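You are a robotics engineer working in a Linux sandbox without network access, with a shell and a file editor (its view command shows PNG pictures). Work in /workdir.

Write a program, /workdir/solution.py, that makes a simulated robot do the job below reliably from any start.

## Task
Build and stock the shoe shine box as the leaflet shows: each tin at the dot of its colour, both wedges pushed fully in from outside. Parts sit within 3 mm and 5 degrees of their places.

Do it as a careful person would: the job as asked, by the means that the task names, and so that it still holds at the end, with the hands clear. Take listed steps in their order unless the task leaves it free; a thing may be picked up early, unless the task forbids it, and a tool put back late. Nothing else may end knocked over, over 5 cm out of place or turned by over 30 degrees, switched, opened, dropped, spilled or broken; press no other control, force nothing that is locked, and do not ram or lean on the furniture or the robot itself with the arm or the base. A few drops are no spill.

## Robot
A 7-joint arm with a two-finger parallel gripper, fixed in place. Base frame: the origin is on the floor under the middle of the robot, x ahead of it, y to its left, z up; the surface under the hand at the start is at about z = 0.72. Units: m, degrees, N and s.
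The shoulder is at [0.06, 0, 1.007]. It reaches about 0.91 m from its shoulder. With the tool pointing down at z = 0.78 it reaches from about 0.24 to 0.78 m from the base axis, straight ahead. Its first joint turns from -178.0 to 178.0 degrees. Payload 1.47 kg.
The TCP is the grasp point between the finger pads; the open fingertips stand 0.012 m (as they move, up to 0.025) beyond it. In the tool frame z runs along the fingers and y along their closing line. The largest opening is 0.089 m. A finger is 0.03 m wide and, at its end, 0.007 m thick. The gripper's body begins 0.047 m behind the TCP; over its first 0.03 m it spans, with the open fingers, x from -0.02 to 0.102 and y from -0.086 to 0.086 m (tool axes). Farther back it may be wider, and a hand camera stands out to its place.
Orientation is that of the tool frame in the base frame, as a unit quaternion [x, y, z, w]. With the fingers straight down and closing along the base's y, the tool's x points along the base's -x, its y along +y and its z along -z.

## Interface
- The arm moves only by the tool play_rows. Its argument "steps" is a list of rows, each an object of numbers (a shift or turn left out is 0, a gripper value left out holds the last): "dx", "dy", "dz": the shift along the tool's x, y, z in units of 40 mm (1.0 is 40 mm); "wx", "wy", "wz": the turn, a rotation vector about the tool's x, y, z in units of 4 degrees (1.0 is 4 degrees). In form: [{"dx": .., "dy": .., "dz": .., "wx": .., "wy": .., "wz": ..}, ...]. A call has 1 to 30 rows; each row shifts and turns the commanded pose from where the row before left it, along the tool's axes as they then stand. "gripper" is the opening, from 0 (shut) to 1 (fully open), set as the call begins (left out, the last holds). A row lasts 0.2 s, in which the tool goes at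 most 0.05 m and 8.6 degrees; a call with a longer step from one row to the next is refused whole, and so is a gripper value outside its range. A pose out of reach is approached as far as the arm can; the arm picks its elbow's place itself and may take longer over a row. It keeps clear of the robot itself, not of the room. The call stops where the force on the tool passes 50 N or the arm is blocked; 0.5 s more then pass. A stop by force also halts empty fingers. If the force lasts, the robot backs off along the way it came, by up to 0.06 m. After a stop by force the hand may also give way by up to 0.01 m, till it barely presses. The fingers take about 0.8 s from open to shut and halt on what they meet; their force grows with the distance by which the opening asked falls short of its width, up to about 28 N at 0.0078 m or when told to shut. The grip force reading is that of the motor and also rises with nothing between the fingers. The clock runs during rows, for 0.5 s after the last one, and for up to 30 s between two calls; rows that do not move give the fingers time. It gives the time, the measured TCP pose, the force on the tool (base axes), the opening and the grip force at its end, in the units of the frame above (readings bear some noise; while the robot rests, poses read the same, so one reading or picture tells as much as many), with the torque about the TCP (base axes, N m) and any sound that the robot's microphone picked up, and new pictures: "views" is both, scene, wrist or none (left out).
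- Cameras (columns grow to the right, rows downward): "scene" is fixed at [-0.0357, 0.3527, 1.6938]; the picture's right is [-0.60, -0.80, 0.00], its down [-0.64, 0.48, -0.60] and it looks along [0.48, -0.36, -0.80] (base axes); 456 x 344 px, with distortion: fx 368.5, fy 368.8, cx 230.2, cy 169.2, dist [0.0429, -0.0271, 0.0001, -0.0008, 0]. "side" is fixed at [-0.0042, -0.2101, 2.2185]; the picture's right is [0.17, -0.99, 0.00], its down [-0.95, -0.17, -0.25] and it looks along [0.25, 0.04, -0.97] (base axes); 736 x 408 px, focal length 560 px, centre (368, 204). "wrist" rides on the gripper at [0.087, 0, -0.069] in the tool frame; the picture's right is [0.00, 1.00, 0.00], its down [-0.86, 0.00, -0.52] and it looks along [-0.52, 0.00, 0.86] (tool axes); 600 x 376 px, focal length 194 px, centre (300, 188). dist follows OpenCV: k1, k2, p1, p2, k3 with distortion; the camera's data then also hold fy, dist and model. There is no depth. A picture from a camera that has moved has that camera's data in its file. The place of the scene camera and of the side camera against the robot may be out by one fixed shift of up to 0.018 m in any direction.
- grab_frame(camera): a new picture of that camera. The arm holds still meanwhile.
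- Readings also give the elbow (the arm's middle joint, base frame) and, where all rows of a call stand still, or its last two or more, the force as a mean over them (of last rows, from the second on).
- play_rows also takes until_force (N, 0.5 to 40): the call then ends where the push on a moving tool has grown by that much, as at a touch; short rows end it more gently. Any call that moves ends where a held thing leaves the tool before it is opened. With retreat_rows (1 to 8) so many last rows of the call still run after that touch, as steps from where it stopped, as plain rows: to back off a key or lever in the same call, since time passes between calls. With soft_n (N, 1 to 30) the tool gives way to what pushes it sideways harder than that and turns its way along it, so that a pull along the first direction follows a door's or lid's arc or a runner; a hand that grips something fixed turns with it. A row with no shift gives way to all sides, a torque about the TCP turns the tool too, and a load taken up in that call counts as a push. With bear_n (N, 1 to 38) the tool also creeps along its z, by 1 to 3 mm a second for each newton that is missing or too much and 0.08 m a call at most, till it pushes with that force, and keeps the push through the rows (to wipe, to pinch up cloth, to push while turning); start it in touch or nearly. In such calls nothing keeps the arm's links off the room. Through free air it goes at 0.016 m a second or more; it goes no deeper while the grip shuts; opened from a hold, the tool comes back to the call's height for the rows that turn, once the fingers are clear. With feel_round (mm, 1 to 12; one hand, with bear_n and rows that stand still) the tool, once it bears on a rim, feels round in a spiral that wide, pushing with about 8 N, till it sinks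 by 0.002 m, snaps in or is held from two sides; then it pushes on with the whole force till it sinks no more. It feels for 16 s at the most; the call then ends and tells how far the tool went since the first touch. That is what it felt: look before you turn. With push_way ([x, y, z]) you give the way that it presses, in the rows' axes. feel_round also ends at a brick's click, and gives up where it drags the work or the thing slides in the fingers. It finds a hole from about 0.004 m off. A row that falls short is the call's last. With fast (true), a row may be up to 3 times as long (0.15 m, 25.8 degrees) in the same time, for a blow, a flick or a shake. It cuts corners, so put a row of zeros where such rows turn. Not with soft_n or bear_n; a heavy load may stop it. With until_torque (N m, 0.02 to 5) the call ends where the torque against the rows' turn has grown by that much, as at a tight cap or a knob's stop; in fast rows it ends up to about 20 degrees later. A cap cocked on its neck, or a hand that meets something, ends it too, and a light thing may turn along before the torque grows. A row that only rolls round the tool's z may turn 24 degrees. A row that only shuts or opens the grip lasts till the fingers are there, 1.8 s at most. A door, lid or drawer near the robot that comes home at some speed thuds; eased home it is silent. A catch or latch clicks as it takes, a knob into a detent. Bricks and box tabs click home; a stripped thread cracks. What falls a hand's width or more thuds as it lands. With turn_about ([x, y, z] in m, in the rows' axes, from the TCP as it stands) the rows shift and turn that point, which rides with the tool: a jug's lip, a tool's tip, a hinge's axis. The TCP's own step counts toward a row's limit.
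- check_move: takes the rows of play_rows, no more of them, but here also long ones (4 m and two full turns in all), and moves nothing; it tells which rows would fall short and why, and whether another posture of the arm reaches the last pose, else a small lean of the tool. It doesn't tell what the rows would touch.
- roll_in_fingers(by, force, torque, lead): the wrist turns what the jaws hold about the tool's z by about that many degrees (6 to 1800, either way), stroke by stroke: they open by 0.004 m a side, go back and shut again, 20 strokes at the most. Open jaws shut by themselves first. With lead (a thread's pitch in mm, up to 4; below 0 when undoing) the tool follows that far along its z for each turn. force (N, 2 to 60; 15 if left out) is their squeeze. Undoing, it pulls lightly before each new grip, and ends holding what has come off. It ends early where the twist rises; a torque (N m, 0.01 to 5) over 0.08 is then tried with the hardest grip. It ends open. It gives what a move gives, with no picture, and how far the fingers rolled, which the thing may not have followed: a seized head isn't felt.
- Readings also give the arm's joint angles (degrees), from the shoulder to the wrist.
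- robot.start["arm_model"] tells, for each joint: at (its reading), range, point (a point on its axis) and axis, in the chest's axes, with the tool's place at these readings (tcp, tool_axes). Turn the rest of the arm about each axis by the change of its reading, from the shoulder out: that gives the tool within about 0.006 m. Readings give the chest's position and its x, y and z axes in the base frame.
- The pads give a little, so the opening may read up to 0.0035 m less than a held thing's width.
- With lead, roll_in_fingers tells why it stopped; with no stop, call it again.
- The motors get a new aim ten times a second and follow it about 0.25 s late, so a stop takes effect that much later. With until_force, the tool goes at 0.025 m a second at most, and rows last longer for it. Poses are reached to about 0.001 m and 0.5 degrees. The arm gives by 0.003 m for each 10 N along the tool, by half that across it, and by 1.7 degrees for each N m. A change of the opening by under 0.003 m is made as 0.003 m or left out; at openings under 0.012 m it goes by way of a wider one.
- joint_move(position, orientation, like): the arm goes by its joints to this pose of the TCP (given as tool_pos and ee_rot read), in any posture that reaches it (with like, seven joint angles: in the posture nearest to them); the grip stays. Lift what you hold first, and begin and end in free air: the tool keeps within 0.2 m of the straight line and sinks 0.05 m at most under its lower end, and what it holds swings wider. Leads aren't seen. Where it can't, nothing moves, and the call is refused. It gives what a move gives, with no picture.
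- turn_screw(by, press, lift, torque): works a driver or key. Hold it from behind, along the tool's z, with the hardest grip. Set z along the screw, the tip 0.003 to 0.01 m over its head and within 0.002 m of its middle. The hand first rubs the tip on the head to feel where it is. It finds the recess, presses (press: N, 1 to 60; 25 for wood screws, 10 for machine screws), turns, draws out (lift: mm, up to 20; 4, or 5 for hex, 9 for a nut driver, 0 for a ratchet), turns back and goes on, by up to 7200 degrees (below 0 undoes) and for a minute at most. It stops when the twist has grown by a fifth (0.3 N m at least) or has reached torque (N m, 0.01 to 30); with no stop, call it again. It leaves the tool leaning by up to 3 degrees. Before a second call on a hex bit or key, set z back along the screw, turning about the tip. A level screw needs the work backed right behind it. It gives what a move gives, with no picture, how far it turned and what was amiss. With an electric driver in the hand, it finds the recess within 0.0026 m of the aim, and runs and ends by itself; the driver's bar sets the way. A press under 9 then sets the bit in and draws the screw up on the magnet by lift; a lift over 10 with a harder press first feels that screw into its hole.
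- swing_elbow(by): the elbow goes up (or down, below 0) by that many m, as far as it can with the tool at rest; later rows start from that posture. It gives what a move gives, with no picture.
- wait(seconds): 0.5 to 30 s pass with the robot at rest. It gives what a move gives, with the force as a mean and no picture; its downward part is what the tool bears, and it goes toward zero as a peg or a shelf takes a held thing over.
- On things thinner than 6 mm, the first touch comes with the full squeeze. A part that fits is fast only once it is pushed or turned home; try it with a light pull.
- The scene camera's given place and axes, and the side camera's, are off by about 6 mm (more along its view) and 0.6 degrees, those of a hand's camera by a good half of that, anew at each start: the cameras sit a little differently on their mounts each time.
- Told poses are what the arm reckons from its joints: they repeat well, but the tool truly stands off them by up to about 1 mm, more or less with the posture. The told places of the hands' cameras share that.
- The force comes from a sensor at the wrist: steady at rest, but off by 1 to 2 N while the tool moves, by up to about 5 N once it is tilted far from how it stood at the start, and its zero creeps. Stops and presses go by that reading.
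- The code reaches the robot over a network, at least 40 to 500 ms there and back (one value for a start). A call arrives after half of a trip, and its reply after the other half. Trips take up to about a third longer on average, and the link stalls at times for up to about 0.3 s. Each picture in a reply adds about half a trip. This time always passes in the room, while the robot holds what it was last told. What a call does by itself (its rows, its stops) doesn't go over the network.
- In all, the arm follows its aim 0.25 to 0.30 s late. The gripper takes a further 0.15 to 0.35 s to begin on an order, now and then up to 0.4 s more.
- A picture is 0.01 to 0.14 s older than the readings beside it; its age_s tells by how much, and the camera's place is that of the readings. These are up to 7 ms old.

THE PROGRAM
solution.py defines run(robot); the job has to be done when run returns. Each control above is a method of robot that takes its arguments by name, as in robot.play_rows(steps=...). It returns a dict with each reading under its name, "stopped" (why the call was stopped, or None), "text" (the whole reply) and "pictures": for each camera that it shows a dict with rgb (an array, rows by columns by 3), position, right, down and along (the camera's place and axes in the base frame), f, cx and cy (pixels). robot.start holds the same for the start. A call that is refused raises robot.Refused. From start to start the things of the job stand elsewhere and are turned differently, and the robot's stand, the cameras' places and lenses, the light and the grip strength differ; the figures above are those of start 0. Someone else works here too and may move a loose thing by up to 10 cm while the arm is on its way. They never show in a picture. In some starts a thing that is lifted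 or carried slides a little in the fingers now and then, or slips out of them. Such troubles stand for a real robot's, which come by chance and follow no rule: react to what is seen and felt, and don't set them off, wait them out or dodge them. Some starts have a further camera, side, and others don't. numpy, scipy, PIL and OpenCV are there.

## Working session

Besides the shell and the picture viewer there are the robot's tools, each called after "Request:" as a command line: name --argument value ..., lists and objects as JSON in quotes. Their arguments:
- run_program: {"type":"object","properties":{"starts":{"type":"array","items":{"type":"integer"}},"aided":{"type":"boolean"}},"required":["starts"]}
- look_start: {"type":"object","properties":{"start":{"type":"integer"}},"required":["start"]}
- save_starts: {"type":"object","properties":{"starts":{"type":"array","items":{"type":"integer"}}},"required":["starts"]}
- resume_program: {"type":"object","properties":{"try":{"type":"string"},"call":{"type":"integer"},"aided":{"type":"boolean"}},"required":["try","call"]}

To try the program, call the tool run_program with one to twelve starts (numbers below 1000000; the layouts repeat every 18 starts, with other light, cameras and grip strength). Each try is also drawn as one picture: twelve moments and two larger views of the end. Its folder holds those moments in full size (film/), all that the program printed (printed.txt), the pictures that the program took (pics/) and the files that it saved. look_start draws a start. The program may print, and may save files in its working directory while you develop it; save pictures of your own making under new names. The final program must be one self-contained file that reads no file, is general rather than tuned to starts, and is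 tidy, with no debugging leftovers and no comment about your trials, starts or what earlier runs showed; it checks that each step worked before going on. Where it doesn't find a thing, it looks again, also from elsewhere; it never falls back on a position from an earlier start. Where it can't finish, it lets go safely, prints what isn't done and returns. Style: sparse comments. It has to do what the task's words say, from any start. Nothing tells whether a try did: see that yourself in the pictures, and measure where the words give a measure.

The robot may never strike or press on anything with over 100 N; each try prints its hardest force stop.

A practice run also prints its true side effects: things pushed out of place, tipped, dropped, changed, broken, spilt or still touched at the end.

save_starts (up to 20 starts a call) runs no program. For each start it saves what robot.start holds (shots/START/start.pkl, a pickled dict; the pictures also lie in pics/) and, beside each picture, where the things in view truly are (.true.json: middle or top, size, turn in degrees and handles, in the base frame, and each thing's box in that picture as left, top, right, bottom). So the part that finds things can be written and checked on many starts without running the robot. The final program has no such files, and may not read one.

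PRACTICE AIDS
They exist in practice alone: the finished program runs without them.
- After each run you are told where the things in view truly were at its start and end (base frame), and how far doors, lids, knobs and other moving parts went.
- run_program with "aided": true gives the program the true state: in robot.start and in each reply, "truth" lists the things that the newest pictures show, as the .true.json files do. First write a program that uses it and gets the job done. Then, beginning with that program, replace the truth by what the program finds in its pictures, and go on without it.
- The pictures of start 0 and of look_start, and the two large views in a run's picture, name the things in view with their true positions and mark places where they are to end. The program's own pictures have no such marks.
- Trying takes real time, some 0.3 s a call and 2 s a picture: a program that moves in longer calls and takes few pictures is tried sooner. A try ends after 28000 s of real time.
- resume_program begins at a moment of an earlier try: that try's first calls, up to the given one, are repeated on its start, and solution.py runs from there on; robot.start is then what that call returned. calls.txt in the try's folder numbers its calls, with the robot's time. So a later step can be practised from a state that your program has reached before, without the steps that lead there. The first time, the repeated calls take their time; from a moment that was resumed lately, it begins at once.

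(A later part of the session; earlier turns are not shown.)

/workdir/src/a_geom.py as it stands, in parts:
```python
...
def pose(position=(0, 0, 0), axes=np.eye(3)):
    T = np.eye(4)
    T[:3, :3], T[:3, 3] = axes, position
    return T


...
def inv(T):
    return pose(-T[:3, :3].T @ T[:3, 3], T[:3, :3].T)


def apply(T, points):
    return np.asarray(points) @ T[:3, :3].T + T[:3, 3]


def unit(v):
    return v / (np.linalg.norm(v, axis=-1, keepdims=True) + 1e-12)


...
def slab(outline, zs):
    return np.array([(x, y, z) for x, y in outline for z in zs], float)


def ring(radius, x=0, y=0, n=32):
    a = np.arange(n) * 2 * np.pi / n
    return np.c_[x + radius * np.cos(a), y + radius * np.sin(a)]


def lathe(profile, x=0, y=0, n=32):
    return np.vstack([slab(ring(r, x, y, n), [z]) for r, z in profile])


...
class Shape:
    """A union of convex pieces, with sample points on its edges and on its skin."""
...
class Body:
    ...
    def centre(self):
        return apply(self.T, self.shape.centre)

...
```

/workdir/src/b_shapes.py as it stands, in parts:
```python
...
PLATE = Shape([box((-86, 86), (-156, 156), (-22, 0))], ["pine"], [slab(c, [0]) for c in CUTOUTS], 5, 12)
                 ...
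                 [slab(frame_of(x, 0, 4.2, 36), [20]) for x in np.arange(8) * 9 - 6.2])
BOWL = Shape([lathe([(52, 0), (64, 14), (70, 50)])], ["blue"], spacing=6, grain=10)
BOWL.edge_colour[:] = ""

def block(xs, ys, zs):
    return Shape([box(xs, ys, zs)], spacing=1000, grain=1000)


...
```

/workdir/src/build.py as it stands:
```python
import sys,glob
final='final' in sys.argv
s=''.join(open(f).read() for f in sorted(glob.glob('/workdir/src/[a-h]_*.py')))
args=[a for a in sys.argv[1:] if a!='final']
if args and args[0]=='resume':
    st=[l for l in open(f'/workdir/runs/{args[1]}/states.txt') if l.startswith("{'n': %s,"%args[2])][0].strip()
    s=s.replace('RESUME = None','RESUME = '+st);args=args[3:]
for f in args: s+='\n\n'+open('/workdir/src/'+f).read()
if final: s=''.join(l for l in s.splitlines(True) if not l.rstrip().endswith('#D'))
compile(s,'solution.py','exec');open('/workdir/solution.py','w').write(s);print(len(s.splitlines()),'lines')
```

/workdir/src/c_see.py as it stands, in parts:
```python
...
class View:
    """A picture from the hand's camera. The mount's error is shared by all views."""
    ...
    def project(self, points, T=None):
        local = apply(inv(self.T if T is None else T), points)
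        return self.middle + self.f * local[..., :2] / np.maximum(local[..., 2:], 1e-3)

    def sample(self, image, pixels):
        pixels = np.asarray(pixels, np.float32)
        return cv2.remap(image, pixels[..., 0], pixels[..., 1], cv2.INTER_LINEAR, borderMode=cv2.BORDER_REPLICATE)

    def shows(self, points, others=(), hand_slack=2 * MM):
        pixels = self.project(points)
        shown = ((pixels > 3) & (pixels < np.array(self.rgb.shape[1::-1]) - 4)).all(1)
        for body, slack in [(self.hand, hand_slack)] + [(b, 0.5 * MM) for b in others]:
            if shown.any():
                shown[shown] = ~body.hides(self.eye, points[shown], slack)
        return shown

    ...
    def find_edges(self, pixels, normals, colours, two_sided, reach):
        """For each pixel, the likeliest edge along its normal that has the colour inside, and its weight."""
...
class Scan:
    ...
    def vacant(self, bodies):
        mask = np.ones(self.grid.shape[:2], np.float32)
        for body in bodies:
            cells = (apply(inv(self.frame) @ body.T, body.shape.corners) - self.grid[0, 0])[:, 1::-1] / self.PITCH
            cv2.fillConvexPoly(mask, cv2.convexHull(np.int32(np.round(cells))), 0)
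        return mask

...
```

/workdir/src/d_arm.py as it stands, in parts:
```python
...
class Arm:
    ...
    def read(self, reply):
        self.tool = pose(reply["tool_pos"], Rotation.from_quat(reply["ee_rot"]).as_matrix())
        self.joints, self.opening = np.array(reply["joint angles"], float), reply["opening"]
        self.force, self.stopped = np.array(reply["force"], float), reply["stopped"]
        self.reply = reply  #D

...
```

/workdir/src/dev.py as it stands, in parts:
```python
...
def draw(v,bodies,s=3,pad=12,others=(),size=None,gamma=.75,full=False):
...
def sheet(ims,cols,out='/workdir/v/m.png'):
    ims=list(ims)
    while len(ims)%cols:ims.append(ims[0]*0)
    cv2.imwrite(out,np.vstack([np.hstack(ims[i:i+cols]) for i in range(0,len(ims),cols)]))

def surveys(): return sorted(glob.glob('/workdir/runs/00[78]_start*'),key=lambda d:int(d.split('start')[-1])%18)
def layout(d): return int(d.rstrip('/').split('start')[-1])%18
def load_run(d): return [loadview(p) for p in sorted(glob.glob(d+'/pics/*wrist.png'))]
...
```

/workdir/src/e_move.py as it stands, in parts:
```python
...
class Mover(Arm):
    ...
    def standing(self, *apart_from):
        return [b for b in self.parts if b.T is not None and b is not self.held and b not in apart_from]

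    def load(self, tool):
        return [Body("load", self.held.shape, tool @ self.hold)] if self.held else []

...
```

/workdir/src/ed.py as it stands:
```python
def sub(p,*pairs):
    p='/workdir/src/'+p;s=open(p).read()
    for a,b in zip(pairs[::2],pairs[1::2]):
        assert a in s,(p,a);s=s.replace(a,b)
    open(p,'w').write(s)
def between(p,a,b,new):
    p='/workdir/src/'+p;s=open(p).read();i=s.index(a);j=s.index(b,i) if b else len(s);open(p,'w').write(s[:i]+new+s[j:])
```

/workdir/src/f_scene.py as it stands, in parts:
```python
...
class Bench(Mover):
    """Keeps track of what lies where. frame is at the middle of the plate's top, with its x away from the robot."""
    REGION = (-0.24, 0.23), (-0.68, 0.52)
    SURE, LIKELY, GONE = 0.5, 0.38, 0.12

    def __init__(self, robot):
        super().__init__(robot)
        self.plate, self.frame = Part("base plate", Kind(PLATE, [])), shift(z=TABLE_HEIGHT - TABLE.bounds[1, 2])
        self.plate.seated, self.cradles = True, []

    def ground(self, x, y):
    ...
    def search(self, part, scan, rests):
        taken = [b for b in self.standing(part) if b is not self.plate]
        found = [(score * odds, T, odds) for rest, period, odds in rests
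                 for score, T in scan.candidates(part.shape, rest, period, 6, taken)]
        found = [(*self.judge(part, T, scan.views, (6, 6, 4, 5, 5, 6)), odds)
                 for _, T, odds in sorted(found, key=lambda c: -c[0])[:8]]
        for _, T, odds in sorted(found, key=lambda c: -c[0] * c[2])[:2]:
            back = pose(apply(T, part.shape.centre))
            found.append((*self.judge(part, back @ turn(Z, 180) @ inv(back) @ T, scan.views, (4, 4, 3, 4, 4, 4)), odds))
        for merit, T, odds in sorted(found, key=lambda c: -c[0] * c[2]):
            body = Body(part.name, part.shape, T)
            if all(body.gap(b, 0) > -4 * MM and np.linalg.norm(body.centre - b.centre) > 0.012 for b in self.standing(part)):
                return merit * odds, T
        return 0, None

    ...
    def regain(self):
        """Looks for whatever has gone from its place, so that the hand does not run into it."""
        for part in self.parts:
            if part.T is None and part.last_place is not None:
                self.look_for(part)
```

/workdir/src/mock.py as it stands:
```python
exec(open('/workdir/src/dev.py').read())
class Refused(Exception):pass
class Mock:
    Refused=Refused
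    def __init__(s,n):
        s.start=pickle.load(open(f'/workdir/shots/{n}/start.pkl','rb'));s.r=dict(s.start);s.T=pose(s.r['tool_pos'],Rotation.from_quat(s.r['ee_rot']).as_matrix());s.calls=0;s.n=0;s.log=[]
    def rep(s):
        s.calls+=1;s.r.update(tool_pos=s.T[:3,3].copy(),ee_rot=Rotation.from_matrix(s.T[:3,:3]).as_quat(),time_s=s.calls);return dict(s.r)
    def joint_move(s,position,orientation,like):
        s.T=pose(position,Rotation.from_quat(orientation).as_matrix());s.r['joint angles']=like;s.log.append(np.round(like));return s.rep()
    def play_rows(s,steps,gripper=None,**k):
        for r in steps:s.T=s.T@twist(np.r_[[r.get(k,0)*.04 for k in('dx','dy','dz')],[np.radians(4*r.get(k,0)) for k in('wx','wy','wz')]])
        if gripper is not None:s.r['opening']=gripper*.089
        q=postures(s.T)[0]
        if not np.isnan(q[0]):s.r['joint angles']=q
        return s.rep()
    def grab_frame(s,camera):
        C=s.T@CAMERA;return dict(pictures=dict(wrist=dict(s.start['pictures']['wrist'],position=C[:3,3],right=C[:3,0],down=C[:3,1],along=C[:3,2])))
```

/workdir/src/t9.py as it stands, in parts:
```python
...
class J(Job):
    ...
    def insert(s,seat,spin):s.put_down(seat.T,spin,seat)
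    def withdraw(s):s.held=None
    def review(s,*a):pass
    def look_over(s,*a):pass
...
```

View /workdir/v/m.png

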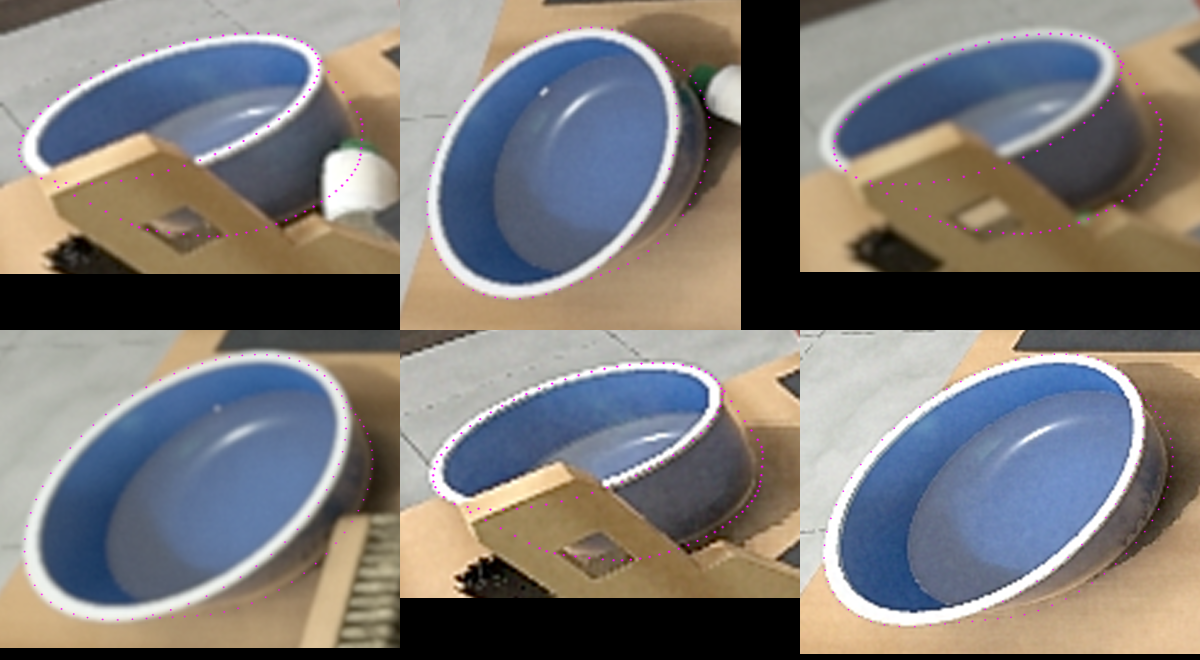

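```bash
cd /workdir; export OMP_NUM_THREADS=1 OPENBLAS_NUM_THREADS=1; cat > src/t14.py <<'EOF'
exec(open('/workdir/src/mock.py').read())
from scipy.optimize import least_squares
C=pickle.load(open('v/cal.pkl','rb'));D={layout(d):d for d in surveys()}
ims=[]
for n in (5,0,12,10,13):
    V=load_run(D[n])[3:];P,View.mount=C[n]
    View.pine=np.median(np.vstack([v.sample(v.linear,v.project(apply(P,PLATE.skin[PLATE.normal[:,2]>.9]))[None])[0] for v in V[:4]]),0)
    Ts=pickle.load(open(f'v/parts{n}.pkl','rb'));b=Body('',BOWL,Ts[6])
    vs=sorted([v for v in V if v.shows(apply(b.T,BOWL.corners)).mean()>.9],key=lambda v:np.linalg.norm(v.eye-b.centre))[:4]
    a=np.arange(72)*np.pi/36;U=np.c_[np.cos(a),np.sin(a),0*a]
    x=np.r_[b.centre[:2],P[2,3]+.019,.064]
    for reach in (4,3,2,2):
        F=[]
        for v in vs:
            px=v.project(x[:3]+x[3]*U);nn=unit(v.project(x[:3]+(x[3]+.001)*U)-px);t=unit(np.roll(px,1,0)-np.roll(px,-1,0));m=t[:,::-1]*(1,-1);m*=np.sign((m*nn).sum(1))[:,None]
            q,w=v.find_edges(px,m,np.array(['blue']*72),np.zeros(72),reach);F.append((q,m,w))
        r=least_squares(lambda x:np.concatenate([((v.project(x[:3]+x[3]*U)-q)*m).sum(1)*w for v,(q,m,w) in zip(vs,F)]),x,loss='soft_l1',f_scale=.3,x_scale=1e-3);x=r.x
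    print(n,(x[:2]-b.centre[:2])*1e3,'h',(x[2]-P[2,3]+.031)*1e3,'ri',x[3]*1e3,np.abs(r.fun).mean(),apply(inv(P),x[:3]))
    if n in(5,0):
        sh=Shape([lathe([(48,0),(58,8),(66,25),(70,47),(69,50)])],['blue'],spacing=5,grain=10);bb=Body('',sh,pose((x[0],x[1],P[2,3]-.031)))
        ws=sorted([v for v in V if v.shows(apply(b.T,BOWL.corners)).mean()>.9],key=lambda v:np.linalg.norm(v.eye-b.centre))
        for v in (ws[0],ws[2],ws[4]):ims.append(draw(v,[bb],s=6,size=(440,380),pad=8))
sheet(ims,3)
EOF
python src/t14.py
```

```text
5 [0.705 1.557] h 51.70256960095917 ri 63.89385793609044 0.15068634135829034 [ 0.085 -0.575  0.021]Traceback (most recent call last):
  File "/workdir/src/t14.py", line 22, in <module>
    for v in (ws[0],ws[2],ws[4]):ims.append(draw(v,[bb],s=6,size=(440,380),pad=8))
                          ~~^^^
IndexError: list index out of range
```

View /workdir/v/m.png

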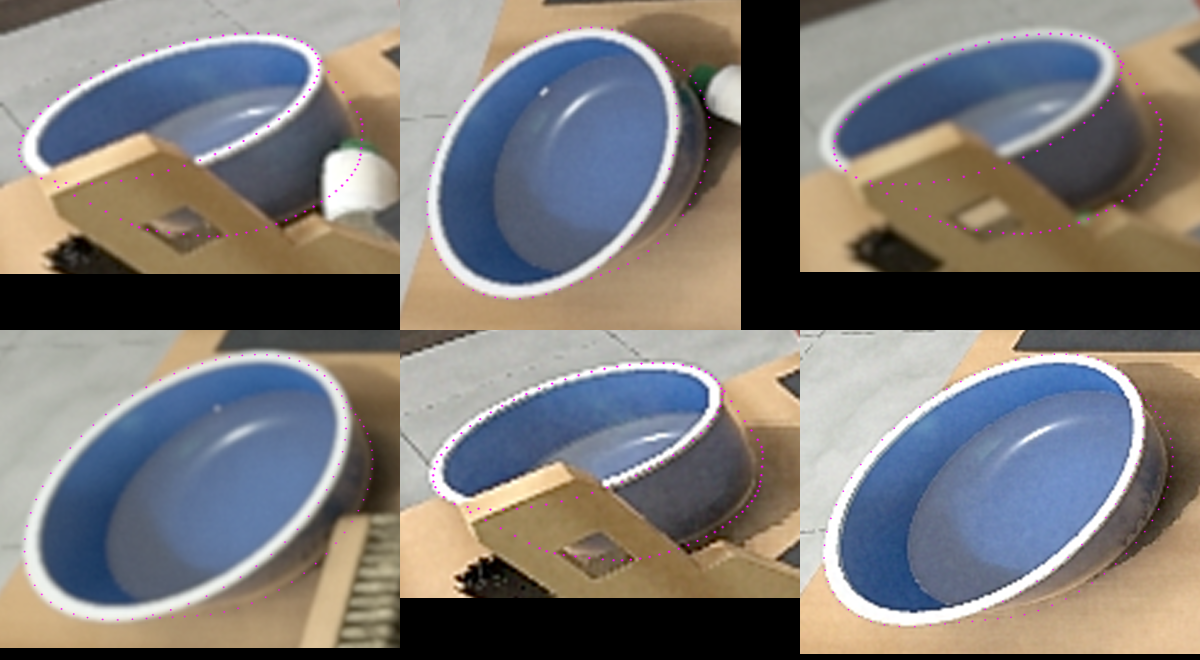

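```bash
cd /workdir; export OMP_NUM_THREADS=1 OPENBLAS_NUM_THREADS=1; sed -i 's/(ws\[0\],ws\[2\],ws\[4\])/(ws[0],ws[1],ws[-1])/; s/\[(48,0),(58,8),(66,25),(70,47),(69,50)\]/[(48,0),(58,8),(65,22),(69,48),(68,52)]/' src/t14.py; python src/t14.py
```

```text
5 [0.705 1.557] h 51.70256960095917 ri 63.89385793609044 0.15068634135829034 [ 0.085 -0.575  0.021]
0 [0.922 1.333] h 49.55089053387848 ri 64.68766511486628 0.39801212368597866 [ 0.084 -0.578  0.019]
12 [ 0.381 -0.147] h 50.767669927147516 ri 64.05886942144066 0.1940009672725621 [ 0.085 -0.575  0.02 ]
10 [-4.452  7.908] h 52.185968510338604 ri 63.55788435245761 0.3123625449338533 [ 0.085 -0.574  0.021]
13 [0.54  0.059] h 50.86343623901787 ri 64.08214340035309 0.2309999527879849 [ 0.085 -0.575  0.02 ]
```

View /workdir/v/m.png

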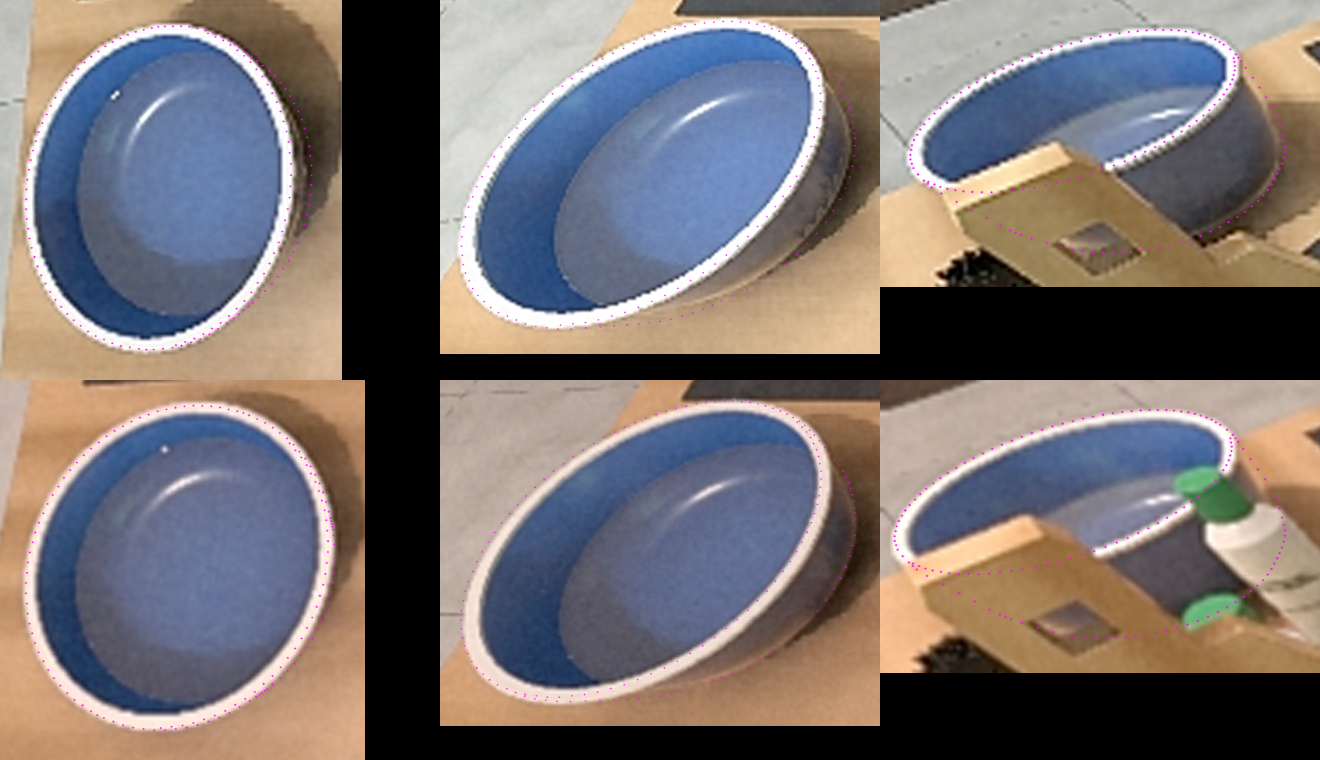

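```bash
cd /workdir; export OMP_NUM_THREADS=1 OPENBLAS_NUM_THREADS=1; cat > /tmp/e4.py <<'EOF'
exec(open('/workdir/src/ed.py').read())
between('b_shapes.py','BOWL = Shape(','\n\ndef block','''BOWL = Shape([lathe([(46, 0), (56, 8), (62.5, 22), (68.5, 48), (68.5, 51)])], ["blue"], [slab(ring(64), [51])], 6, 10)
BOWL.edge_colour[(BOWL.side_a != BOWL.side_b).any(1)] = ""
''')
sub('c_see.py','cv2.convexHull(np.int32(np.round(cells))), 0)','cv2.convexHull(np.int32(np.round(cells))), 0.88 if body.shape is PLATE else 0)')
sub('f_scene.py','''        taken = [b for b in self.standing(part) if b is not self.plate]
''','','6, taken)]','6, self.standing(part))]','(-0.24, 0.23)','(-0.24, 0.26)')
sub('t9.py',"    def withdraw(s):s.held=None","    def withdraw(s):s.held=None\n    def regain(s):pass")
EOF
python /tmp/e4.py; rm v/parts*.pkl; (python src/t9.py 15 16 0 1 2 5 7 > /tmp/a.txt 2>&1 &  python src/t9.py 10 12 9 11 13 14 17 > /tmp/b.txt 2>&1; wait); cat /tmp/a.txt /tmp/b.txt | sed -E "s/\('([a-z ]+)', ([0-9.]+), (-?[0-9]+)\),?/\2:\3/g" | uniq | cut -c1-600
```

```text
found [0.72:1 0.81:0 0.8:1 0.71:1 0.68:1 0.87:0 0.8:0 0.67:0 0.73:1 0.79:1 0.75:1 0.79:1 0.7:0 0.6:1 0.77:1 0.62:1 0.57:1 0.8:1 0.77:1] ('black', 'brown', 'red', 'blue')
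15 38 s 239 calls: bottle tilt 30 c2.2 g1.2 -> 30; bottle tilt 3 c0.1 g0.9 -> 0 STOP; bottle tilt 45 c2.2 g1.3 -> 45
found [0.76:0 0.77:1 0.67:0 0.73:1 0.66:1 0.9:0 0.87:0 0.65:0 0.86:1 0.65:2 0.73:1 0.73:1 0.72:1 0.61:1 0.74:0 0.78:0 0.59:1 0.79:1 0.78:0] ('black', 'brown', 'red', 'blue')
16 64 s 288 calls: black brush tilt 46 c2.4 g1.2 -> 45 STOP; black brush tilt 45 c1.7 g1.3 -> 45; bottle tilt 16 c0.6 g1.3 -> 15 STOP; bottle tilt 45 c2.4 g1.2 -> 45; bottle tilt 0 c0.2 g0.9 -> 0 STOP; bottle tilt 45 c1.8 g1.2 -> 45; top bar tilt 0 c0.2 g0.3 -> 0 STOP; wedge tilt 0 c2.0 g1.3 -> 0; wedge tilt 2 c0.3 g2.0 -> 0 STOP
found [0.76:1 0.8:1 0.68:0 0.69:1 0.54:1 0.69:0 0.64:0 0.55:0 0.79:1 0.77:0 0.8:2 0.72:1 0.69:1 0.61:0 0.73:1 0.62:1 0.47:3 0.81:1 0.79:0] ('black', 'brown', 'red', 'blue')
0 35 s 232 calls: top bar tilt 0 c0.2 g0.3 -> 0 STOP; footrest tilt 30 c1.6 g2.0 -> 30
found [0.78:1 0.83:1 0.76:1 0.72:1 0.66:1 0.92:0 0.84:0 0.63:0 0.72:1 0.86:1 0.82:1 0.72:1 0.76:0 0.63:0 0.78:1 0.67:1 0.62:1 0.85:1 0.81:0] ('black', 'brown', 'red', 'blue')
1 48 s 255 calls: bottle tilt 20 c2.3 g2.5 -> 15 STOP; bottle tilt 45 c1.8 g1.2 -> 45; top bar tilt 0 c0.2 g0.3 -> 0 STOP; wedge tilt 1 c1.2 g2.0 -> 0 STOP
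found [0.77:1 0.84:0 0.78:0 0.72:1 0.68:1 0.89:0 0.91:0 0.63:0 0.78:1 0.87:0 0.86:1 0.62:1 0.73:1 0.64:1 0.76:1 0.72:1 0.56:1 0.76:0 0.75:1] ('black', 'brown', 'red', 'blue')
2 48 s 261 calls: bottle tilt 16 c0.9 g1.3 -> 15 STOP; bottle tilt 45 c2.9 g1.2 -> 45; top bar tilt 0 c0.2 g0.3 -> 0 STOP; wedge tilt 1 c0.5 g2.0 -> 0 STOP
found [0.79:0 0.83:0 0.75:1 0.75:1 0.67:1 0.89:0 0.87:0 0.56:0 0.8:1 0.86:1 0.9:1 0.68:1 0.74:1 0.61:0 0.83:1 0.81:1 0.56:1 0.85:1 0.83:1] ('black', 'brown', 'red', 'blue')
5 34 s 230 calls: top bar tilt 0 c0.2 g0.3 -> 0 STOP; wedge tilt 1 c2.0 g1.3 -> 0
found [0.77:1 0.85:1 0.77:2 0.73:1 0.68:1 0.9:0 0.79:0 0.67:0 0.9:1 0.87:1 0.92:1 0.87:1 0.71:2 0.59:1 0.76:1 0.64:1 0.56:1 0.87:1 0.79:1] ('black', 'brown', 'red', 'blue')
Trying again: no grip gets the wedge to its place.
STOPPED no grip gets the wedge to its place
7 44 s 209 calls: blue tin tilt 30 c1.1 g0.0 -> 0; top bar tilt 0 c0.2 g1.9 -> 0 STOP
found [0.65:1 0.76:0 0.7:1 0.66:1 0.6:1 0.76:0 0.83:0 0.58:0 0.6:3 0.66:1 0.89:0 0.82:1 0.64:0 0.58:0 0.67:0 0.63:1 0.49:1 0.72:1 0.72:1] ('black', 'brown', 'red', 'blue')
Trying again: no grip gets the beige brush to its place.
STOPPED no grip gets the beige brush to its place
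10 36 s 109 calls: 
found [0.76:1 0.82:0 0.81:1 0.73:1 0.68:1 0.9:0 0.85:0 0.66:0 0.84:1 0.77:0 0.79:1 0.61:1 0.71:1 0.62:1 0.73:1 0.65:1 0.56:1 0.8:1 0.79:1] ('black', 'brown', 'red', 'blue')
12 49 s 258 calls: bottle tilt 21 c2.6 g2.2 -> 15 STOP; bottle tilt 45 c2.0 g1.2 -> 45; bottle tilt 3 c0.2 g0.6 -> 0 STOP; bottle tilt 30 c0.9 g1.2 -> 60; dauber tilt 30 c1.2 g0.0 -> 30; top bar tilt 0 c0.2 g1.2 -> 0 STOP
found [0.8:1 0.84:1 0.76:1 0.73:1 0.67:1 0.93:0 0.91:0 0.58:0 0.81:2 0.85:1 0.93:1 0.83:1 0.73:1 0.63:1 0.76:1 0.64:1 0.61:2 0.85:1 0.74:1] ('black', 'brown', 'red', 'blue')
9 42 s 267 calls: top bar tilt 0 c0.2 g0.3 -> 0 STOP; wedge tilt 0 c0.6 g3.2 -> 15 STOP; wedge tilt 30 c2.1 g3.2 -> 60 STOP
found [0.77:1 0.77:1 0.71:1 0.73:1 0.66:1 0.69:0 0.82:0 0.63:0 0.79:2 0.72:2 0.88:1 0.83:1 0.71:1 0.6:1 0.7:1 0.72:1 0.54:1 0.76:1 0.75:1] ('black', 'brown', 'red', 'blue')
11 55 s 276 calls: black brush tilt 44 c3.4 g1.2 -> 45 STOP; black brush tilt 45 c1.8 g1.3 -> 45; top bar tilt 0 c0.2 g0.3 -> 0 STOP; wedge tilt 15 c0.8 g3.2 -> 30 STOP; wedge tilt 60 c4.0 g3.2 -> 30 STOP
found [0.73:1 0.76:2 0.68:1 0.66:2 0.6:1 0.85:0 0.83:0 0.63:0 0.63:1 0.8:1 0.91:1 0.84:1 0.65:1 0.57:2 0.7:1 0.66:2 0.56:1 0.77:2 0.72:1] ('black', 'brown', 'red', 'blue')
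13 37 s 231 calls: top bar tilt 0 c0.2 g0.3 -> 0 STOP; wedge tilt 1 c2.1 g1.3 -> 0
found [0.8:1 0.82:1 0.73:1 0.72:1 0.65:1 0.88:0 0.85:0 0.64:0 0.8:1 0.78:1 0.87:1 0.83:1 0.72:2 0.61:1 0.74:1 0.63:2 0.6:2 0.84:1 0.77:1] ('black', 'brown', 'red', 'blue')
14 37 s 247 calls: top bar tilt 0 c0.2 g0.3 -> 0 STOP; wedge tilt 15 c1.7 g1.2 -> 15 STOP
found [0.73:1 0.81:1 0.74:1 0.7:1 0.68:2 0.57:0 0.79:0 0.62:0 0.85:2 0.78:3 0.92:2 0.84:1 0.68:1 0.67:1 0.73:2 0.63:2 0.58:2 0.81:2 0.79:2] ('black', 'brown', 'red', 'blue')
17 36 s 233 calls: blue tin tilt 30 c1.1 g0.0 -> 0; black brush tilt 30 c1.2 g1.2 -> 30; top bar tilt 0 c0.2 g0.3 -> 0 STOP
```

```bash
cd /workdir; python src/build.py; python -c "import ast;ast.parse(open('solution.py').read())"; python -m pyflakes solution.py 2>/dev/null | head
```

```text
1573 lines
```

Request:
run_program --starts '[57,58,60,62,63,66,69,70]'

```text
start 57: the program ran to its end; ended at 843 s after 534 calls; force stops 0; side effects: none; picture: runs/016_start57/film.png
truly, at the start (base frame, m): pine end panel middle [0.307, 0.506, 0.807], turned -45.0 degrees; dark side slat middle [0.29, 0.403, 0.748], turned 45.0 degrees; dark wedge middle [0.125, 0.318, 0.739], turned 89.0 degrees; black buffing brush middle [0.64, -0.123, 0.746], turned -94.0 degrees; white cream bottle middle [0.529, 0.0, 0.768], turned 62.0 degrees; pine end panel middle [0.675, 0.138, 0.807], turned -45.0 degrees; dark side slat middle [0.573, 0.12, 0.748], turned 45.0 degrees; dark wedge middle [0.404, 0.101, 0.739], turned 47.0 degrees; beige buffing brush middle [0.721, -0.014, 0.746], turned 22.0 degrees; white cream bottle middle [0.574, 0.038, 0.768], turned 32.0 degrees; black polish tin middle [0.219, 0.523, 0.757], turned -121.0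 degrees; brown polish tin middle [0.283, 0.587, 0.757], turned -121.0 degrees; red polish tin middle [0.177, 0.566, 0.757], turned -121.0 degrees; blue polish tin middle [0.24, 0.629, 0.757], turned -121.0 degrees; round polish dauber middle [0.774, 0.096, 0.777], turned -45.0 degrees; pine top bar middle [0.532, 0.362, 0.748], turned -45.0 degrees
truly, at the end (base frame, m): pine end panel middle [0.33, 0.356, 0.815], turned -45.0 degrees; dark side slat middle [0.377, 0.207, 0.792], turned -45.0 degrees; dark wedge middle [0.33, 0.356, 0.878], turned 135.0 degrees; black buffing brush middle [0.353, 0.285, 0.754], turned -45.0 degrees; white cream bottle middle [0.526, 0.212, 0.776], turned 48.0 degrees; pine end panel middle [0.525, 0.161, 0.815], turned -45.0 degrees; dark side slat middle [0.479, 0.309, 0.792], turned -45.0 degrees; dark wedge middle [0.525, 0.162, 0.878], turned -45.0 degrees; beige buffing brush middle [0.43, 0.209, 0.754], turned -45.0 degrees; white cream bottle middle [0.493, 0.246, 0.776], turned 61.0 degrees; black polish tin middle [0.378, 0.355, 0.765], turned -134.0 degrees; brown polish tin middle [0.404, 0.33, 0.765], turned -134.0 degrees; red polish tin middle [0.43, 0.303, 0.765], turned -134.0 degrees; blue polish tin middle [0.457, 0.277, 0.765], turned -134.0 degrees; round polish dauber middle [0.484, 0.16, 0.785], turned -90.0 degrees; pine top bar middle [0.428, 0.258, 0.867], turned -45.0 degrees
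The box is built and stocked.

start 58: the program ran to its end; ended at 1029 s after 677 calls; force stops 0; side effects: none; picture: runs/016_start58/film.png
truly, at the start (base frame, m): pine end panel middle [0.272, 0.612, 0.807], turned -45.0 degrees; dark side slat middle [0.254, 0.509, 0.748], turned 45.0 degrees; dark wedge middle [0.112, 0.516, 0.739], turned 64.0 degrees; black buffing brush middle [0.564, 0.015, 0.746], turned -112.0 degrees; white cream bottle middle [0.646, 0.122, 0.768], turned -37.0 degrees; pine end panel middle [0.64, 0.244, 0.807], turned -45.0 degrees; dark side slat middle [0.537, 0.226, 0.748], turned 45.0 degrees; dark wedge middle [0.563, 0.163, 0.739], turned 111.0 degrees; beige buffing brush middle [0.729, 0.077, 0.746], turned 174.0 degrees; white cream bottle middle [0.693, 0.232, 0.768], turned -46.0 degrees; black polish tin middle [0.184, 0.629, 0.757], turned -129.0 degrees; brown polish tin middle [0.247, 0.693, 0.757], turned -129.0 degrees; red polish tin middle [0.141, 0.672, 0.757], turned -129.0 degrees; blue polish tin middle [0.205, 0.735, 0.757], turned -129.0 degrees; round polish dauber middle [0.739, 0.202, 0.777], turned -45.0 degrees; pine top bar middle [0.496, 0.468, 0.748], turned -45.0 degrees
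truly, at the end (base frame, m): pine end panel middle [0.295, 0.461, 0.815], turned -45.0 degrees; dark side slat middle [0.443, 0.415, 0.792], turned 135.0 degrees; dark wedge middle [0.295, 0.46, 0.878], turned 135.0 degrees; black buffing brush middle [0.317, 0.392, 0.754], turned -45.0 degrees; white cream bottle middle [0.49, 0.317, 0.776], turned -67.0 degrees; pine end panel middle [0.489, 0.266, 0.815], turned -45.0 degrees; dark side slat middle [0.341, 0.313, 0.792], turned 135.0 degrees; dark wedge middle [0.489, 0.267, 0.878], turned -45.0 degrees; beige buffing brush middle [0.394, 0.313, 0.754], turned -45.0 degrees; white cream bottle middle [0.457, 0.351, 0.776], turned 60.0 degrees; black polish tin middle [0.342, 0.462, 0.765], turned 45.0 degrees; brown polish tin middle [0.368, 0.435, 0.765], turned -135.0 degrees; red polish tin middle [0.394, 0.409, 0.765], turned -135.0 degrees; blue polish tin middle [0.421, 0.383, 0.765], turned -135.0 degrees; round polish dauber middle [0.448, 0.266, 0.785], turned 91.0 degrees; pine top bar middle [0.392, 0.364, 0.867], turned -45.0 degrees
Trying again: the beige brush does not sit in its place.
Trying again: the footrest is not where it was.
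The box is built and stocked.

start 60: the program ran to its end; ended at 936 s after 516 calls; force stops 0; side effects: none; picture: runs/016_start60/film.png
truly, at the start (base frame, m): pine end panel middle [0.343, 0.541, 0.807], turned -45.0 degrees; dark side slat middle [0.325, 0.439, 0.748], turned 45.0 degrees; dark wedge middle [0.295, 0.309, 0.739], turned -44.0 degrees; black buffing brush middle [0.673, -0.09, 0.746], turned 180.0 degrees; white cream bottle middle [0.607, -0.027, 0.768], turned 33.0 degrees; pine end panel middle [0.711, 0.174, 0.807], turned -45.0 degrees; dark side slat middle [0.608, 0.156, 0.748], turned 45.0 degrees; dark wedge middle [0.747, 0.13, 0.739], turned -107.0 degrees; beige buffing brush middle [0.693, 0.007, 0.746], turned -41.0 degrees; white cream bottle middle [0.808, 0.01, 0.768], turned -21.0 degrees; black polish tin middle [0.254, 0.559, 0.757], turned -129.0 degrees; brown polish tin middle [0.318, 0.622, 0.757], turned -129.0 degrees; red polish tin middle [0.212, 0.601, 0.757], turned -129.0 degrees; blue polish tin middle [0.276, 0.665, 0.757], turned -129.0 degrees; round polish dauber middle [0.81, 0.131, 0.777], turned -45.0 degrees; pine top bar middle [0.567, 0.398, 0.748], turned -45.0 degrees
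truly, at the end (base frame, m): pine end panel middle [0.365, 0.391, 0.815], turned -45.0 degrees; dark side slat middle [0.411, 0.243, 0.792], turned -45.0 degrees; dark wedge middle [0.642, -0.1, 0.739], turned -106.0 degrees; black buffing brush middle [0.388, 0.32, 0.754], turned 135.0 degrees; white cream bottle middle [0.527, 0.28, 0.776], turned 64.0 degrees; pine end panel middle [0.56, 0.196, 0.815], turned -45.0 degrees; dark side slat middle [0.514, 0.345, 0.792], turned -45.0 degrees; dark wedge middle [0.615, 0.292, 0.735], turned 25.0 degrees; beige buffing brush middle [0.464, 0.245, 0.754], turned -45.0 degrees; white cream bottle middle [0.561, 0.247, 0.776], turned -51.0 degrees; black polish tin middle [0.413, 0.391, 0.765], turned -134.0 degrees; brown polish tin middle [0.439, 0.365, 0.765], turned -134.0 degrees; red polish tin middle [0.465, 0.338, 0.765], turned -134.0 degrees; blue polish tin middle [0.491, 0.312, 0.765], turned -135.0 degrees; round polish dauber middle [0.519, 0.196, 0.785], turned 15.0 degrees; pine top bar middle [0.463, 0.293, 0.867], turned -45.0 degrees
Trying again: the top bar slipped out of the fingers.
Trying again: the wedge slipped out of the fingers.
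Trying again: no grip gets the wedge to its place.
Trying again: no grip gets the wedge to its place.
Trying again: no grip gets the wedge to its place.
Trying again: no grip gets the wedge to its place.
Trying again: no grip gets the wedge to its place.
Trying again: no grip gets the wedge to its place.
Stopped: no grip gets the wedge to its place. Not fitted: wedge, wedge, footrest.

start 62: the program ran to its end; ended at 868 s after 542 calls; force stops 0; side effects: none; picture: runs/016_start62/film.png
truly, at the start (base frame, m): pine end panel middle [0.307, 0.506, 0.807], turned -45.0 degrees; dark side slat middle [0.29, 0.403, 0.748], turned 45.0 degrees; dark wedge middle [0.136, 0.308, 0.739], turned 39.0 degrees; black buffing brush middle [0.608, -0.078, 0.746], turned -49.0 degrees; white cream bottle middle [0.574, 0.021, 0.768], turned -38.0 degrees; pine end panel middle [0.675, 0.138, 0.807], turned -45.0 degrees; dark side slat middle [0.573, 0.12, 0.748], turned 45.0 degrees; dark wedge middle [0.46, 0.067, 0.739], turned -30.0 degrees; beige buffing brush middle [0.709, -0.066, 0.746], turned -32.0 degrees; white cream bottle middle [0.805, 0.054, 0.768], turned -121.0 degrees; black polish tin middle [0.219, 0.523, 0.757], turned -128.0 degrees; brown polish tin middle [0.283, 0.587, 0.757], turned -128.0 degrees; red polish tin middle [0.177, 0.566, 0.757], turned -128.0 degrees; blue polish tin middle [0.24, 0.629, 0.757], turned -128.0 degrees; round polish dauber middle [0.774, 0.096, 0.777], turned -45.0 degrees; pine top bar middle [0.532, 0.362, 0.748], turned -45.0 degrees
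truly, at the end (base frame, m): pine end panel middle [0.33, 0.356, 0.815], turned -45.0 degrees; dark side slat middle [0.377, 0.208, 0.792], turned -45.0 degrees; dark wedge middle [0.33, 0.355, 0.878], turned 135.0 degrees; black buffing brush middle [0.355, 0.285, 0.754], turned -45.0 degrees; white cream bottle middle [0.492, 0.246, 0.776], turned -14.0 degrees; pine end panel middle [0.525, 0.161, 0.815], turned -45.0 degrees; dark side slat middle [0.479, 0.309, 0.792], turned -45.0 degrees; dark wedge middle [0.525, 0.162, 0.878], turned -45.0 degrees; beige buffing brush middle [0.43, 0.208, 0.754], turned -45.0 degrees; white cream bottle middle [0.526, 0.212, 0.776], turned 75.0 degrees; black polish tin middle [0.377, 0.356, 0.765], turned -134.0 degrees; brown polish tin middle [0.403, 0.329, 0.765], turned -134.0 degrees; red polish tin middle [0.43, 0.304, 0.765], turned -134.0 degrees; blue polish tin middle [0.456, 0.277, 0.765], turned -134.0 degrees; round polish dauber middle [0.483, 0.16, 0.785], turned -163.0 degrees; pine top bar middle [0.428, 0.258, 0.867], turned -45.0 degrees
Trying again: the top bar slipped out of the fingers.
Trying again: the wedge slipped out of the fingers.
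The box is built and stocked.

start 63: the program ran to its end; ended at 1152 s after 651 calls; force stops 0; side effects: none; picture: runs/016_start63/film.png
truly, at the start (base frame, m): pine end panel middle [0.525, 0.29, 0.807], turned -90.0 degrees; dark side slat middle [0.44, 0.23, 0.748], turned 0.0 degrees; dark wedge middle [0.255, 0.326, 0.733], turned 170.0 degrees; black buffing brush middle [0.378, -0.303, 0.746], turned -92.0 degrees; white cream bottle middle [0.453, -0.281, 0.768], turned -103.0 degrees; pine end panel middle [0.525, -0.23, 0.807], turned -90.0 degrees; dark side slat middle [0.44, -0.17, 0.748], turned 0.0 degrees; dark wedge middle [0.315, -0.238, 0.739], turned -90.0 degrees; beige buffing brush middle [0.42, -0.417, 0.746], turned 144.0 degrees; white cream bottle middle [0.536, -0.41, 0.768], turned 123.0 degrees; black polish tin middle [0.475, 0.365, 0.757], turned -175.0 degrees; brown polish tin middle [0.565, 0.365, 0.757], turned -175.0 degrees; red polish tin middle [0.475, 0.425, 0.757], turned -175.0 degrees; blue polish tin middle [0.565, 0.425, 0.757], turned -175.0 degrees; round polish dauber middle [0.565, -0.33, 0.777], turned -90.0 degrees; pine top bar middle [0.582, 0.03, 0.748], turned -90.0 degrees
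truly, at the end (base frame, m): pine end panel middle [0.435, 0.168, 0.815], turned -90.0 degrees; dark side slat middle [0.507, 0.03, 0.792], turned 90.0 degrees; dark wedge middle [0.435, 0.168, 0.878], turned 90.0 degrees; black buffing brush middle [0.401, 0.103, 0.754], turned 90.0 degrees; white cream bottle middle [0.472, -0.025, 0.776], turned -103.0 degrees; pine end panel middle [0.435, -0.108, 0.815], turned -90.0 degrees; dark side slat middle [0.363, 0.03, 0.792], turned -90.0 degrees; dark wedge middle [0.435, -0.106, 0.878], turned -90.0 degrees; beige buffing brush middle [0.401, -0.006, 0.754], turned 91.0 degrees; white cream bottle middle [0.471, -0.073, 0.776], turned 107.0 degrees; black polish tin middle [0.468, 0.133, 0.765], turned -180.0 degrees; brown polish tin middle [0.468, 0.096, 0.765], turned -179.0 degrees; red polish tin middle [0.469, 0.06, 0.765], turned -179.0 degrees; blue polish tin middle [0.469, 0.023, 0.765], turned -179.0 degrees; round polish dauber middle [0.405, -0.079, 0.785], turned -57.0 degrees; pine top bar middle [0.436, 0.03, 0.867], turned -90.0 degrees
Trying again: the wedge slipped out of the fingers.
Trying again: the wedge is not where it was.
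Trying again: the footrest slipped out of the fingers.
Trying again: the footrest slipped out of the fingers.
The box is built and stocked.

start 66: the program ran to its end; ended at 1016 s after 555 calls; force stops 0; side effects: none; picture: runs/016_start66/film.png
truly, at the start (base frame, m): pine end panel middle [0.343, 0.612, 0.807], turned -45.0 degrees; dark side slat middle [0.325, 0.509, 0.748], turned 45.0 degrees; dark wedge middle [0.131, 0.468, 0.739], turned -152.0 degrees; black buffing brush middle [0.749, 0.133, 0.746], turned 140.0 degrees; white cream bottle middle [0.772, -0.02, 0.737], turned 64.0 degrees; pine end panel middle [0.711, 0.244, 0.807], turned -45.0 degrees; dark side slat middle [0.608, 0.227, 0.748], turned 45.0 degrees; dark wedge middle [0.592, 0.093, 0.739], turned 73.0 degrees; beige buffing brush middle [0.439, 0.206, 0.746], turned 148.0 degrees; white cream bottle middle [0.847, 0.053, 0.735], turned 24.0 degrees; black polish tin middle [0.254, 0.629, 0.757], turned -115.0 degrees; brown polish tin middle [0.318, 0.693, 0.757], turned -115.0 degrees; red polish tin middle [0.212, 0.672, 0.757], turned -115.0 degrees; blue polish tin middle [0.275, 0.736, 0.757], turned -115.0 degrees; round polish dauber middle [0.81, 0.202, 0.777], turned -45.0 degrees; pine top bar middle [0.567, 0.468, 0.748], turned -45.0 degrees
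truly, at the end (base frame, m): pine end panel middle [0.365, 0.462, 0.815], turned -45.0 degrees; dark side slat middle [0.513, 0.415, 0.792], turned -45.0 degrees; dark wedge middle [0.365, 0.462, 0.878], turned 135.0 degrees; black buffing brush middle [0.388, 0.391, 0.754], turned -45.0 degrees; white cream bottle middle [0.561, 0.318, 0.776], turned -150.0 degrees; pine end panel middle [0.56, 0.267, 0.815], turned -45.0 degrees; dark side slat middle [0.412, 0.314, 0.792], turned -45.0 degrees; dark wedge middle [0.559, 0.267, 0.878], turned -45.0 degrees; beige buffing brush middle [0.464, 0.314, 0.754], turned 135.0 degrees; white cream bottle middle [0.527, 0.351, 0.776], turned -119.0 degrees; black polish tin middle [0.412, 0.461, 0.765], turned -133.0 degrees; brown polish tin middle [0.439, 0.435, 0.765], turned -135.0 degrees; red polish tin middle [0.466, 0.409, 0.765], turned -133.0 degrees; blue polish tin middle [0.492, 0.383, 0.765], turned -135.0 degrees; round polish dauber middle [0.519, 0.266, 0.785], turned 15.0 degrees; pine top bar middle [0.463, 0.364, 0.867], turned -45.0 degrees
Trying again: the dauber is not where it was.
The box is built and stocked.

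start 69: the program ran to its end; ended at 784 s after 505 calls; force stops 0; side effects: none; picture: runs/016_start69/film.png
truly, at the start (base frame, m): pine end panel middle [0.343, 0.541, 0.807], turned -45.0 degrees; dark side slat middle [0.325, 0.439, 0.748], turned 45.0 degrees; dark wedge middle [0.144, 0.424, 0.739], turned -60.0 degrees; black buffing brush middle [0.643, -0.042, 0.746], turned -49.0 degrees; white cream bottle middle [0.775, -0.089, 0.737], turned -117.0 degrees; pine end panel middle [0.711, 0.174, 0.807], turned -45.0 degrees; dark side slat middle [0.608, 0.156, 0.748], turned 45.0 degrees; dark wedge middle [0.602, 0.033, 0.739], turned 71.0 degrees; beige buffing brush middle [0.79, 0.017, 0.746], turned -149.0 degrees; white cream bottle middle [0.853, 0.113, 0.768], turned -25.0 degrees; black polish tin middle [0.254, 0.559, 0.757], turned -126.0 degrees; brown polish tin middle [0.318, 0.622, 0.757], turned -126.0 degrees; red polish tin middle [0.212, 0.601, 0.757], turned -126.0 degrees; blue polish tin middle [0.276, 0.665, 0.757], turned -126.0 degrees; round polish dauber middle [0.81, 0.131, 0.777], turned -45.0 degrees; pine top bar middle [0.584, 0.436, 0.744], turned 154.0 degrees
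truly, at the end (base frame, m): pine end panel middle [0.366, 0.391, 0.815], turned -45.0 degrees; dark side slat middle [0.412, 0.243, 0.792], turned -45.0 degrees; dark wedge middle [0.366, 0.391, 0.878], turned 135.0 degrees; black buffing brush middle [0.389, 0.32, 0.754], turned -45.0 degrees; white cream bottle middle [0.561, 0.248, 0.776], turned 75.0 degrees; pine end panel middle [0.56, 0.196, 0.815], turned -45.0 degrees; dark side slat middle [0.514, 0.344, 0.792], turned -45.0 degrees; dark wedge middle [0.56, 0.197, 0.878], turned -45.0 degrees; beige buffing brush middle [0.465, 0.244, 0.754], turned -45.0 degrees; white cream bottle middle [0.527, 0.28, 0.776], turned 140.0 degrees; black polish tin middle [0.413, 0.391, 0.765], turned -134.0 degrees; brown polish tin middle [0.439, 0.365, 0.765], turned 45.0 degrees; red polish tin middle [0.466, 0.339, 0.765], turned -134.0 degrees; blue polish tin middle [0.492, 0.313, 0.765], turned -135.0 degrees; round polish dauber middle [0.519, 0.196, 0.785], turned -76.0 degrees; pine top bar middle [0.463, 0.294, 0.867], turned -45.0 degrees
The box is built and stocked.

start 70: the program ran to its end; ended at 1117 s after 595 calls; force stops 0; side effects: none; picture: runs/016_start70/film.png
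truly, at the start (base frame, m): pine end panel middle [0.475, 0.34, 0.807], turned -90.0 degrees; dark side slat middle [0.39, 0.28, 0.748], turned 0.0 degrees; dark wedge middle [0.24, 0.219, 0.739], turned 161.0 degrees; black buffing brush middle [0.259, -0.41, 0.739], turned 170.0 degrees; white cream bottle middle [0.404, -0.41, 0.735], turned 150.0 degrees; pine end panel middle [0.475, -0.18, 0.807], turned -90.0 degrees; dark side slat middle [0.39, -0.12, 0.748], turned 0.0 degrees; dark wedge middle [0.477, -0.222, 0.739], turned 133.0 degrees; beige buffing brush middle [0.279, -0.273, 0.746], turned 105.0 degrees; white cream bottle middle [0.537, -0.42, 0.734], turned 179.0 degrees; black polish tin middle [0.425, 0.415, 0.757], turned -161.0 degrees; brown polish tin middle [0.515, 0.415, 0.757], turned -161.0 degrees; red polish tin middle [0.425, 0.475, 0.757], turned -161.0 degrees; blue polish tin middle [0.515, 0.475, 0.757], turned -161.0 degrees; round polish dauber middle [0.515, -0.28, 0.777], turned -90.0 degrees; pine top bar middle [0.521, 0.09, 0.748], turned 86.0 degrees
truly, at the end (base frame, m): pine end panel middle [0.385, 0.218, 0.815], turned -90.0 degrees; dark side slat middle [0.457, 0.08, 0.792], turned 90.0 degrees; dark wedge middle [0.385, 0.218, 0.878], turned 90.0 degrees; black buffing brush middle [0.351, 0.153, 0.754], turned -90.0 degrees; white cream bottle middle [0.421, 0.025, 0.776], turned -15.0 degrees; pine end panel middle [0.385, -0.058, 0.815], turned -90.0 degrees; dark side slat middle [0.313, 0.08, 0.792], turned -90.0 degrees; dark wedge middle [0.385, -0.057, 0.878], turned -90.0 degrees; beige buffing brush middle [0.351, 0.044, 0.754], turned -90.0 degrees; white cream bottle middle [0.422, -0.021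, 0.776], turned 0.0 degrees; black polish tin middle [0.418, 0.184, 0.765], turned -178.0 degrees; brown polish tin middle [0.418, 0.147, 0.765], turned -178.0 degrees; red polish tin middle [0.419, 0.11, 0.765], turned -178.0 degrees; blue polish tin middle [0.419, 0.073, 0.765], turned -178.0 degrees; round polish dauber middle [0.355, -0.029, 0.785], turned -61.0 degrees; pine top bar middle [0.384, 0.08, 0.867], turned 90.0 degrees
The box is built and stocked.
```

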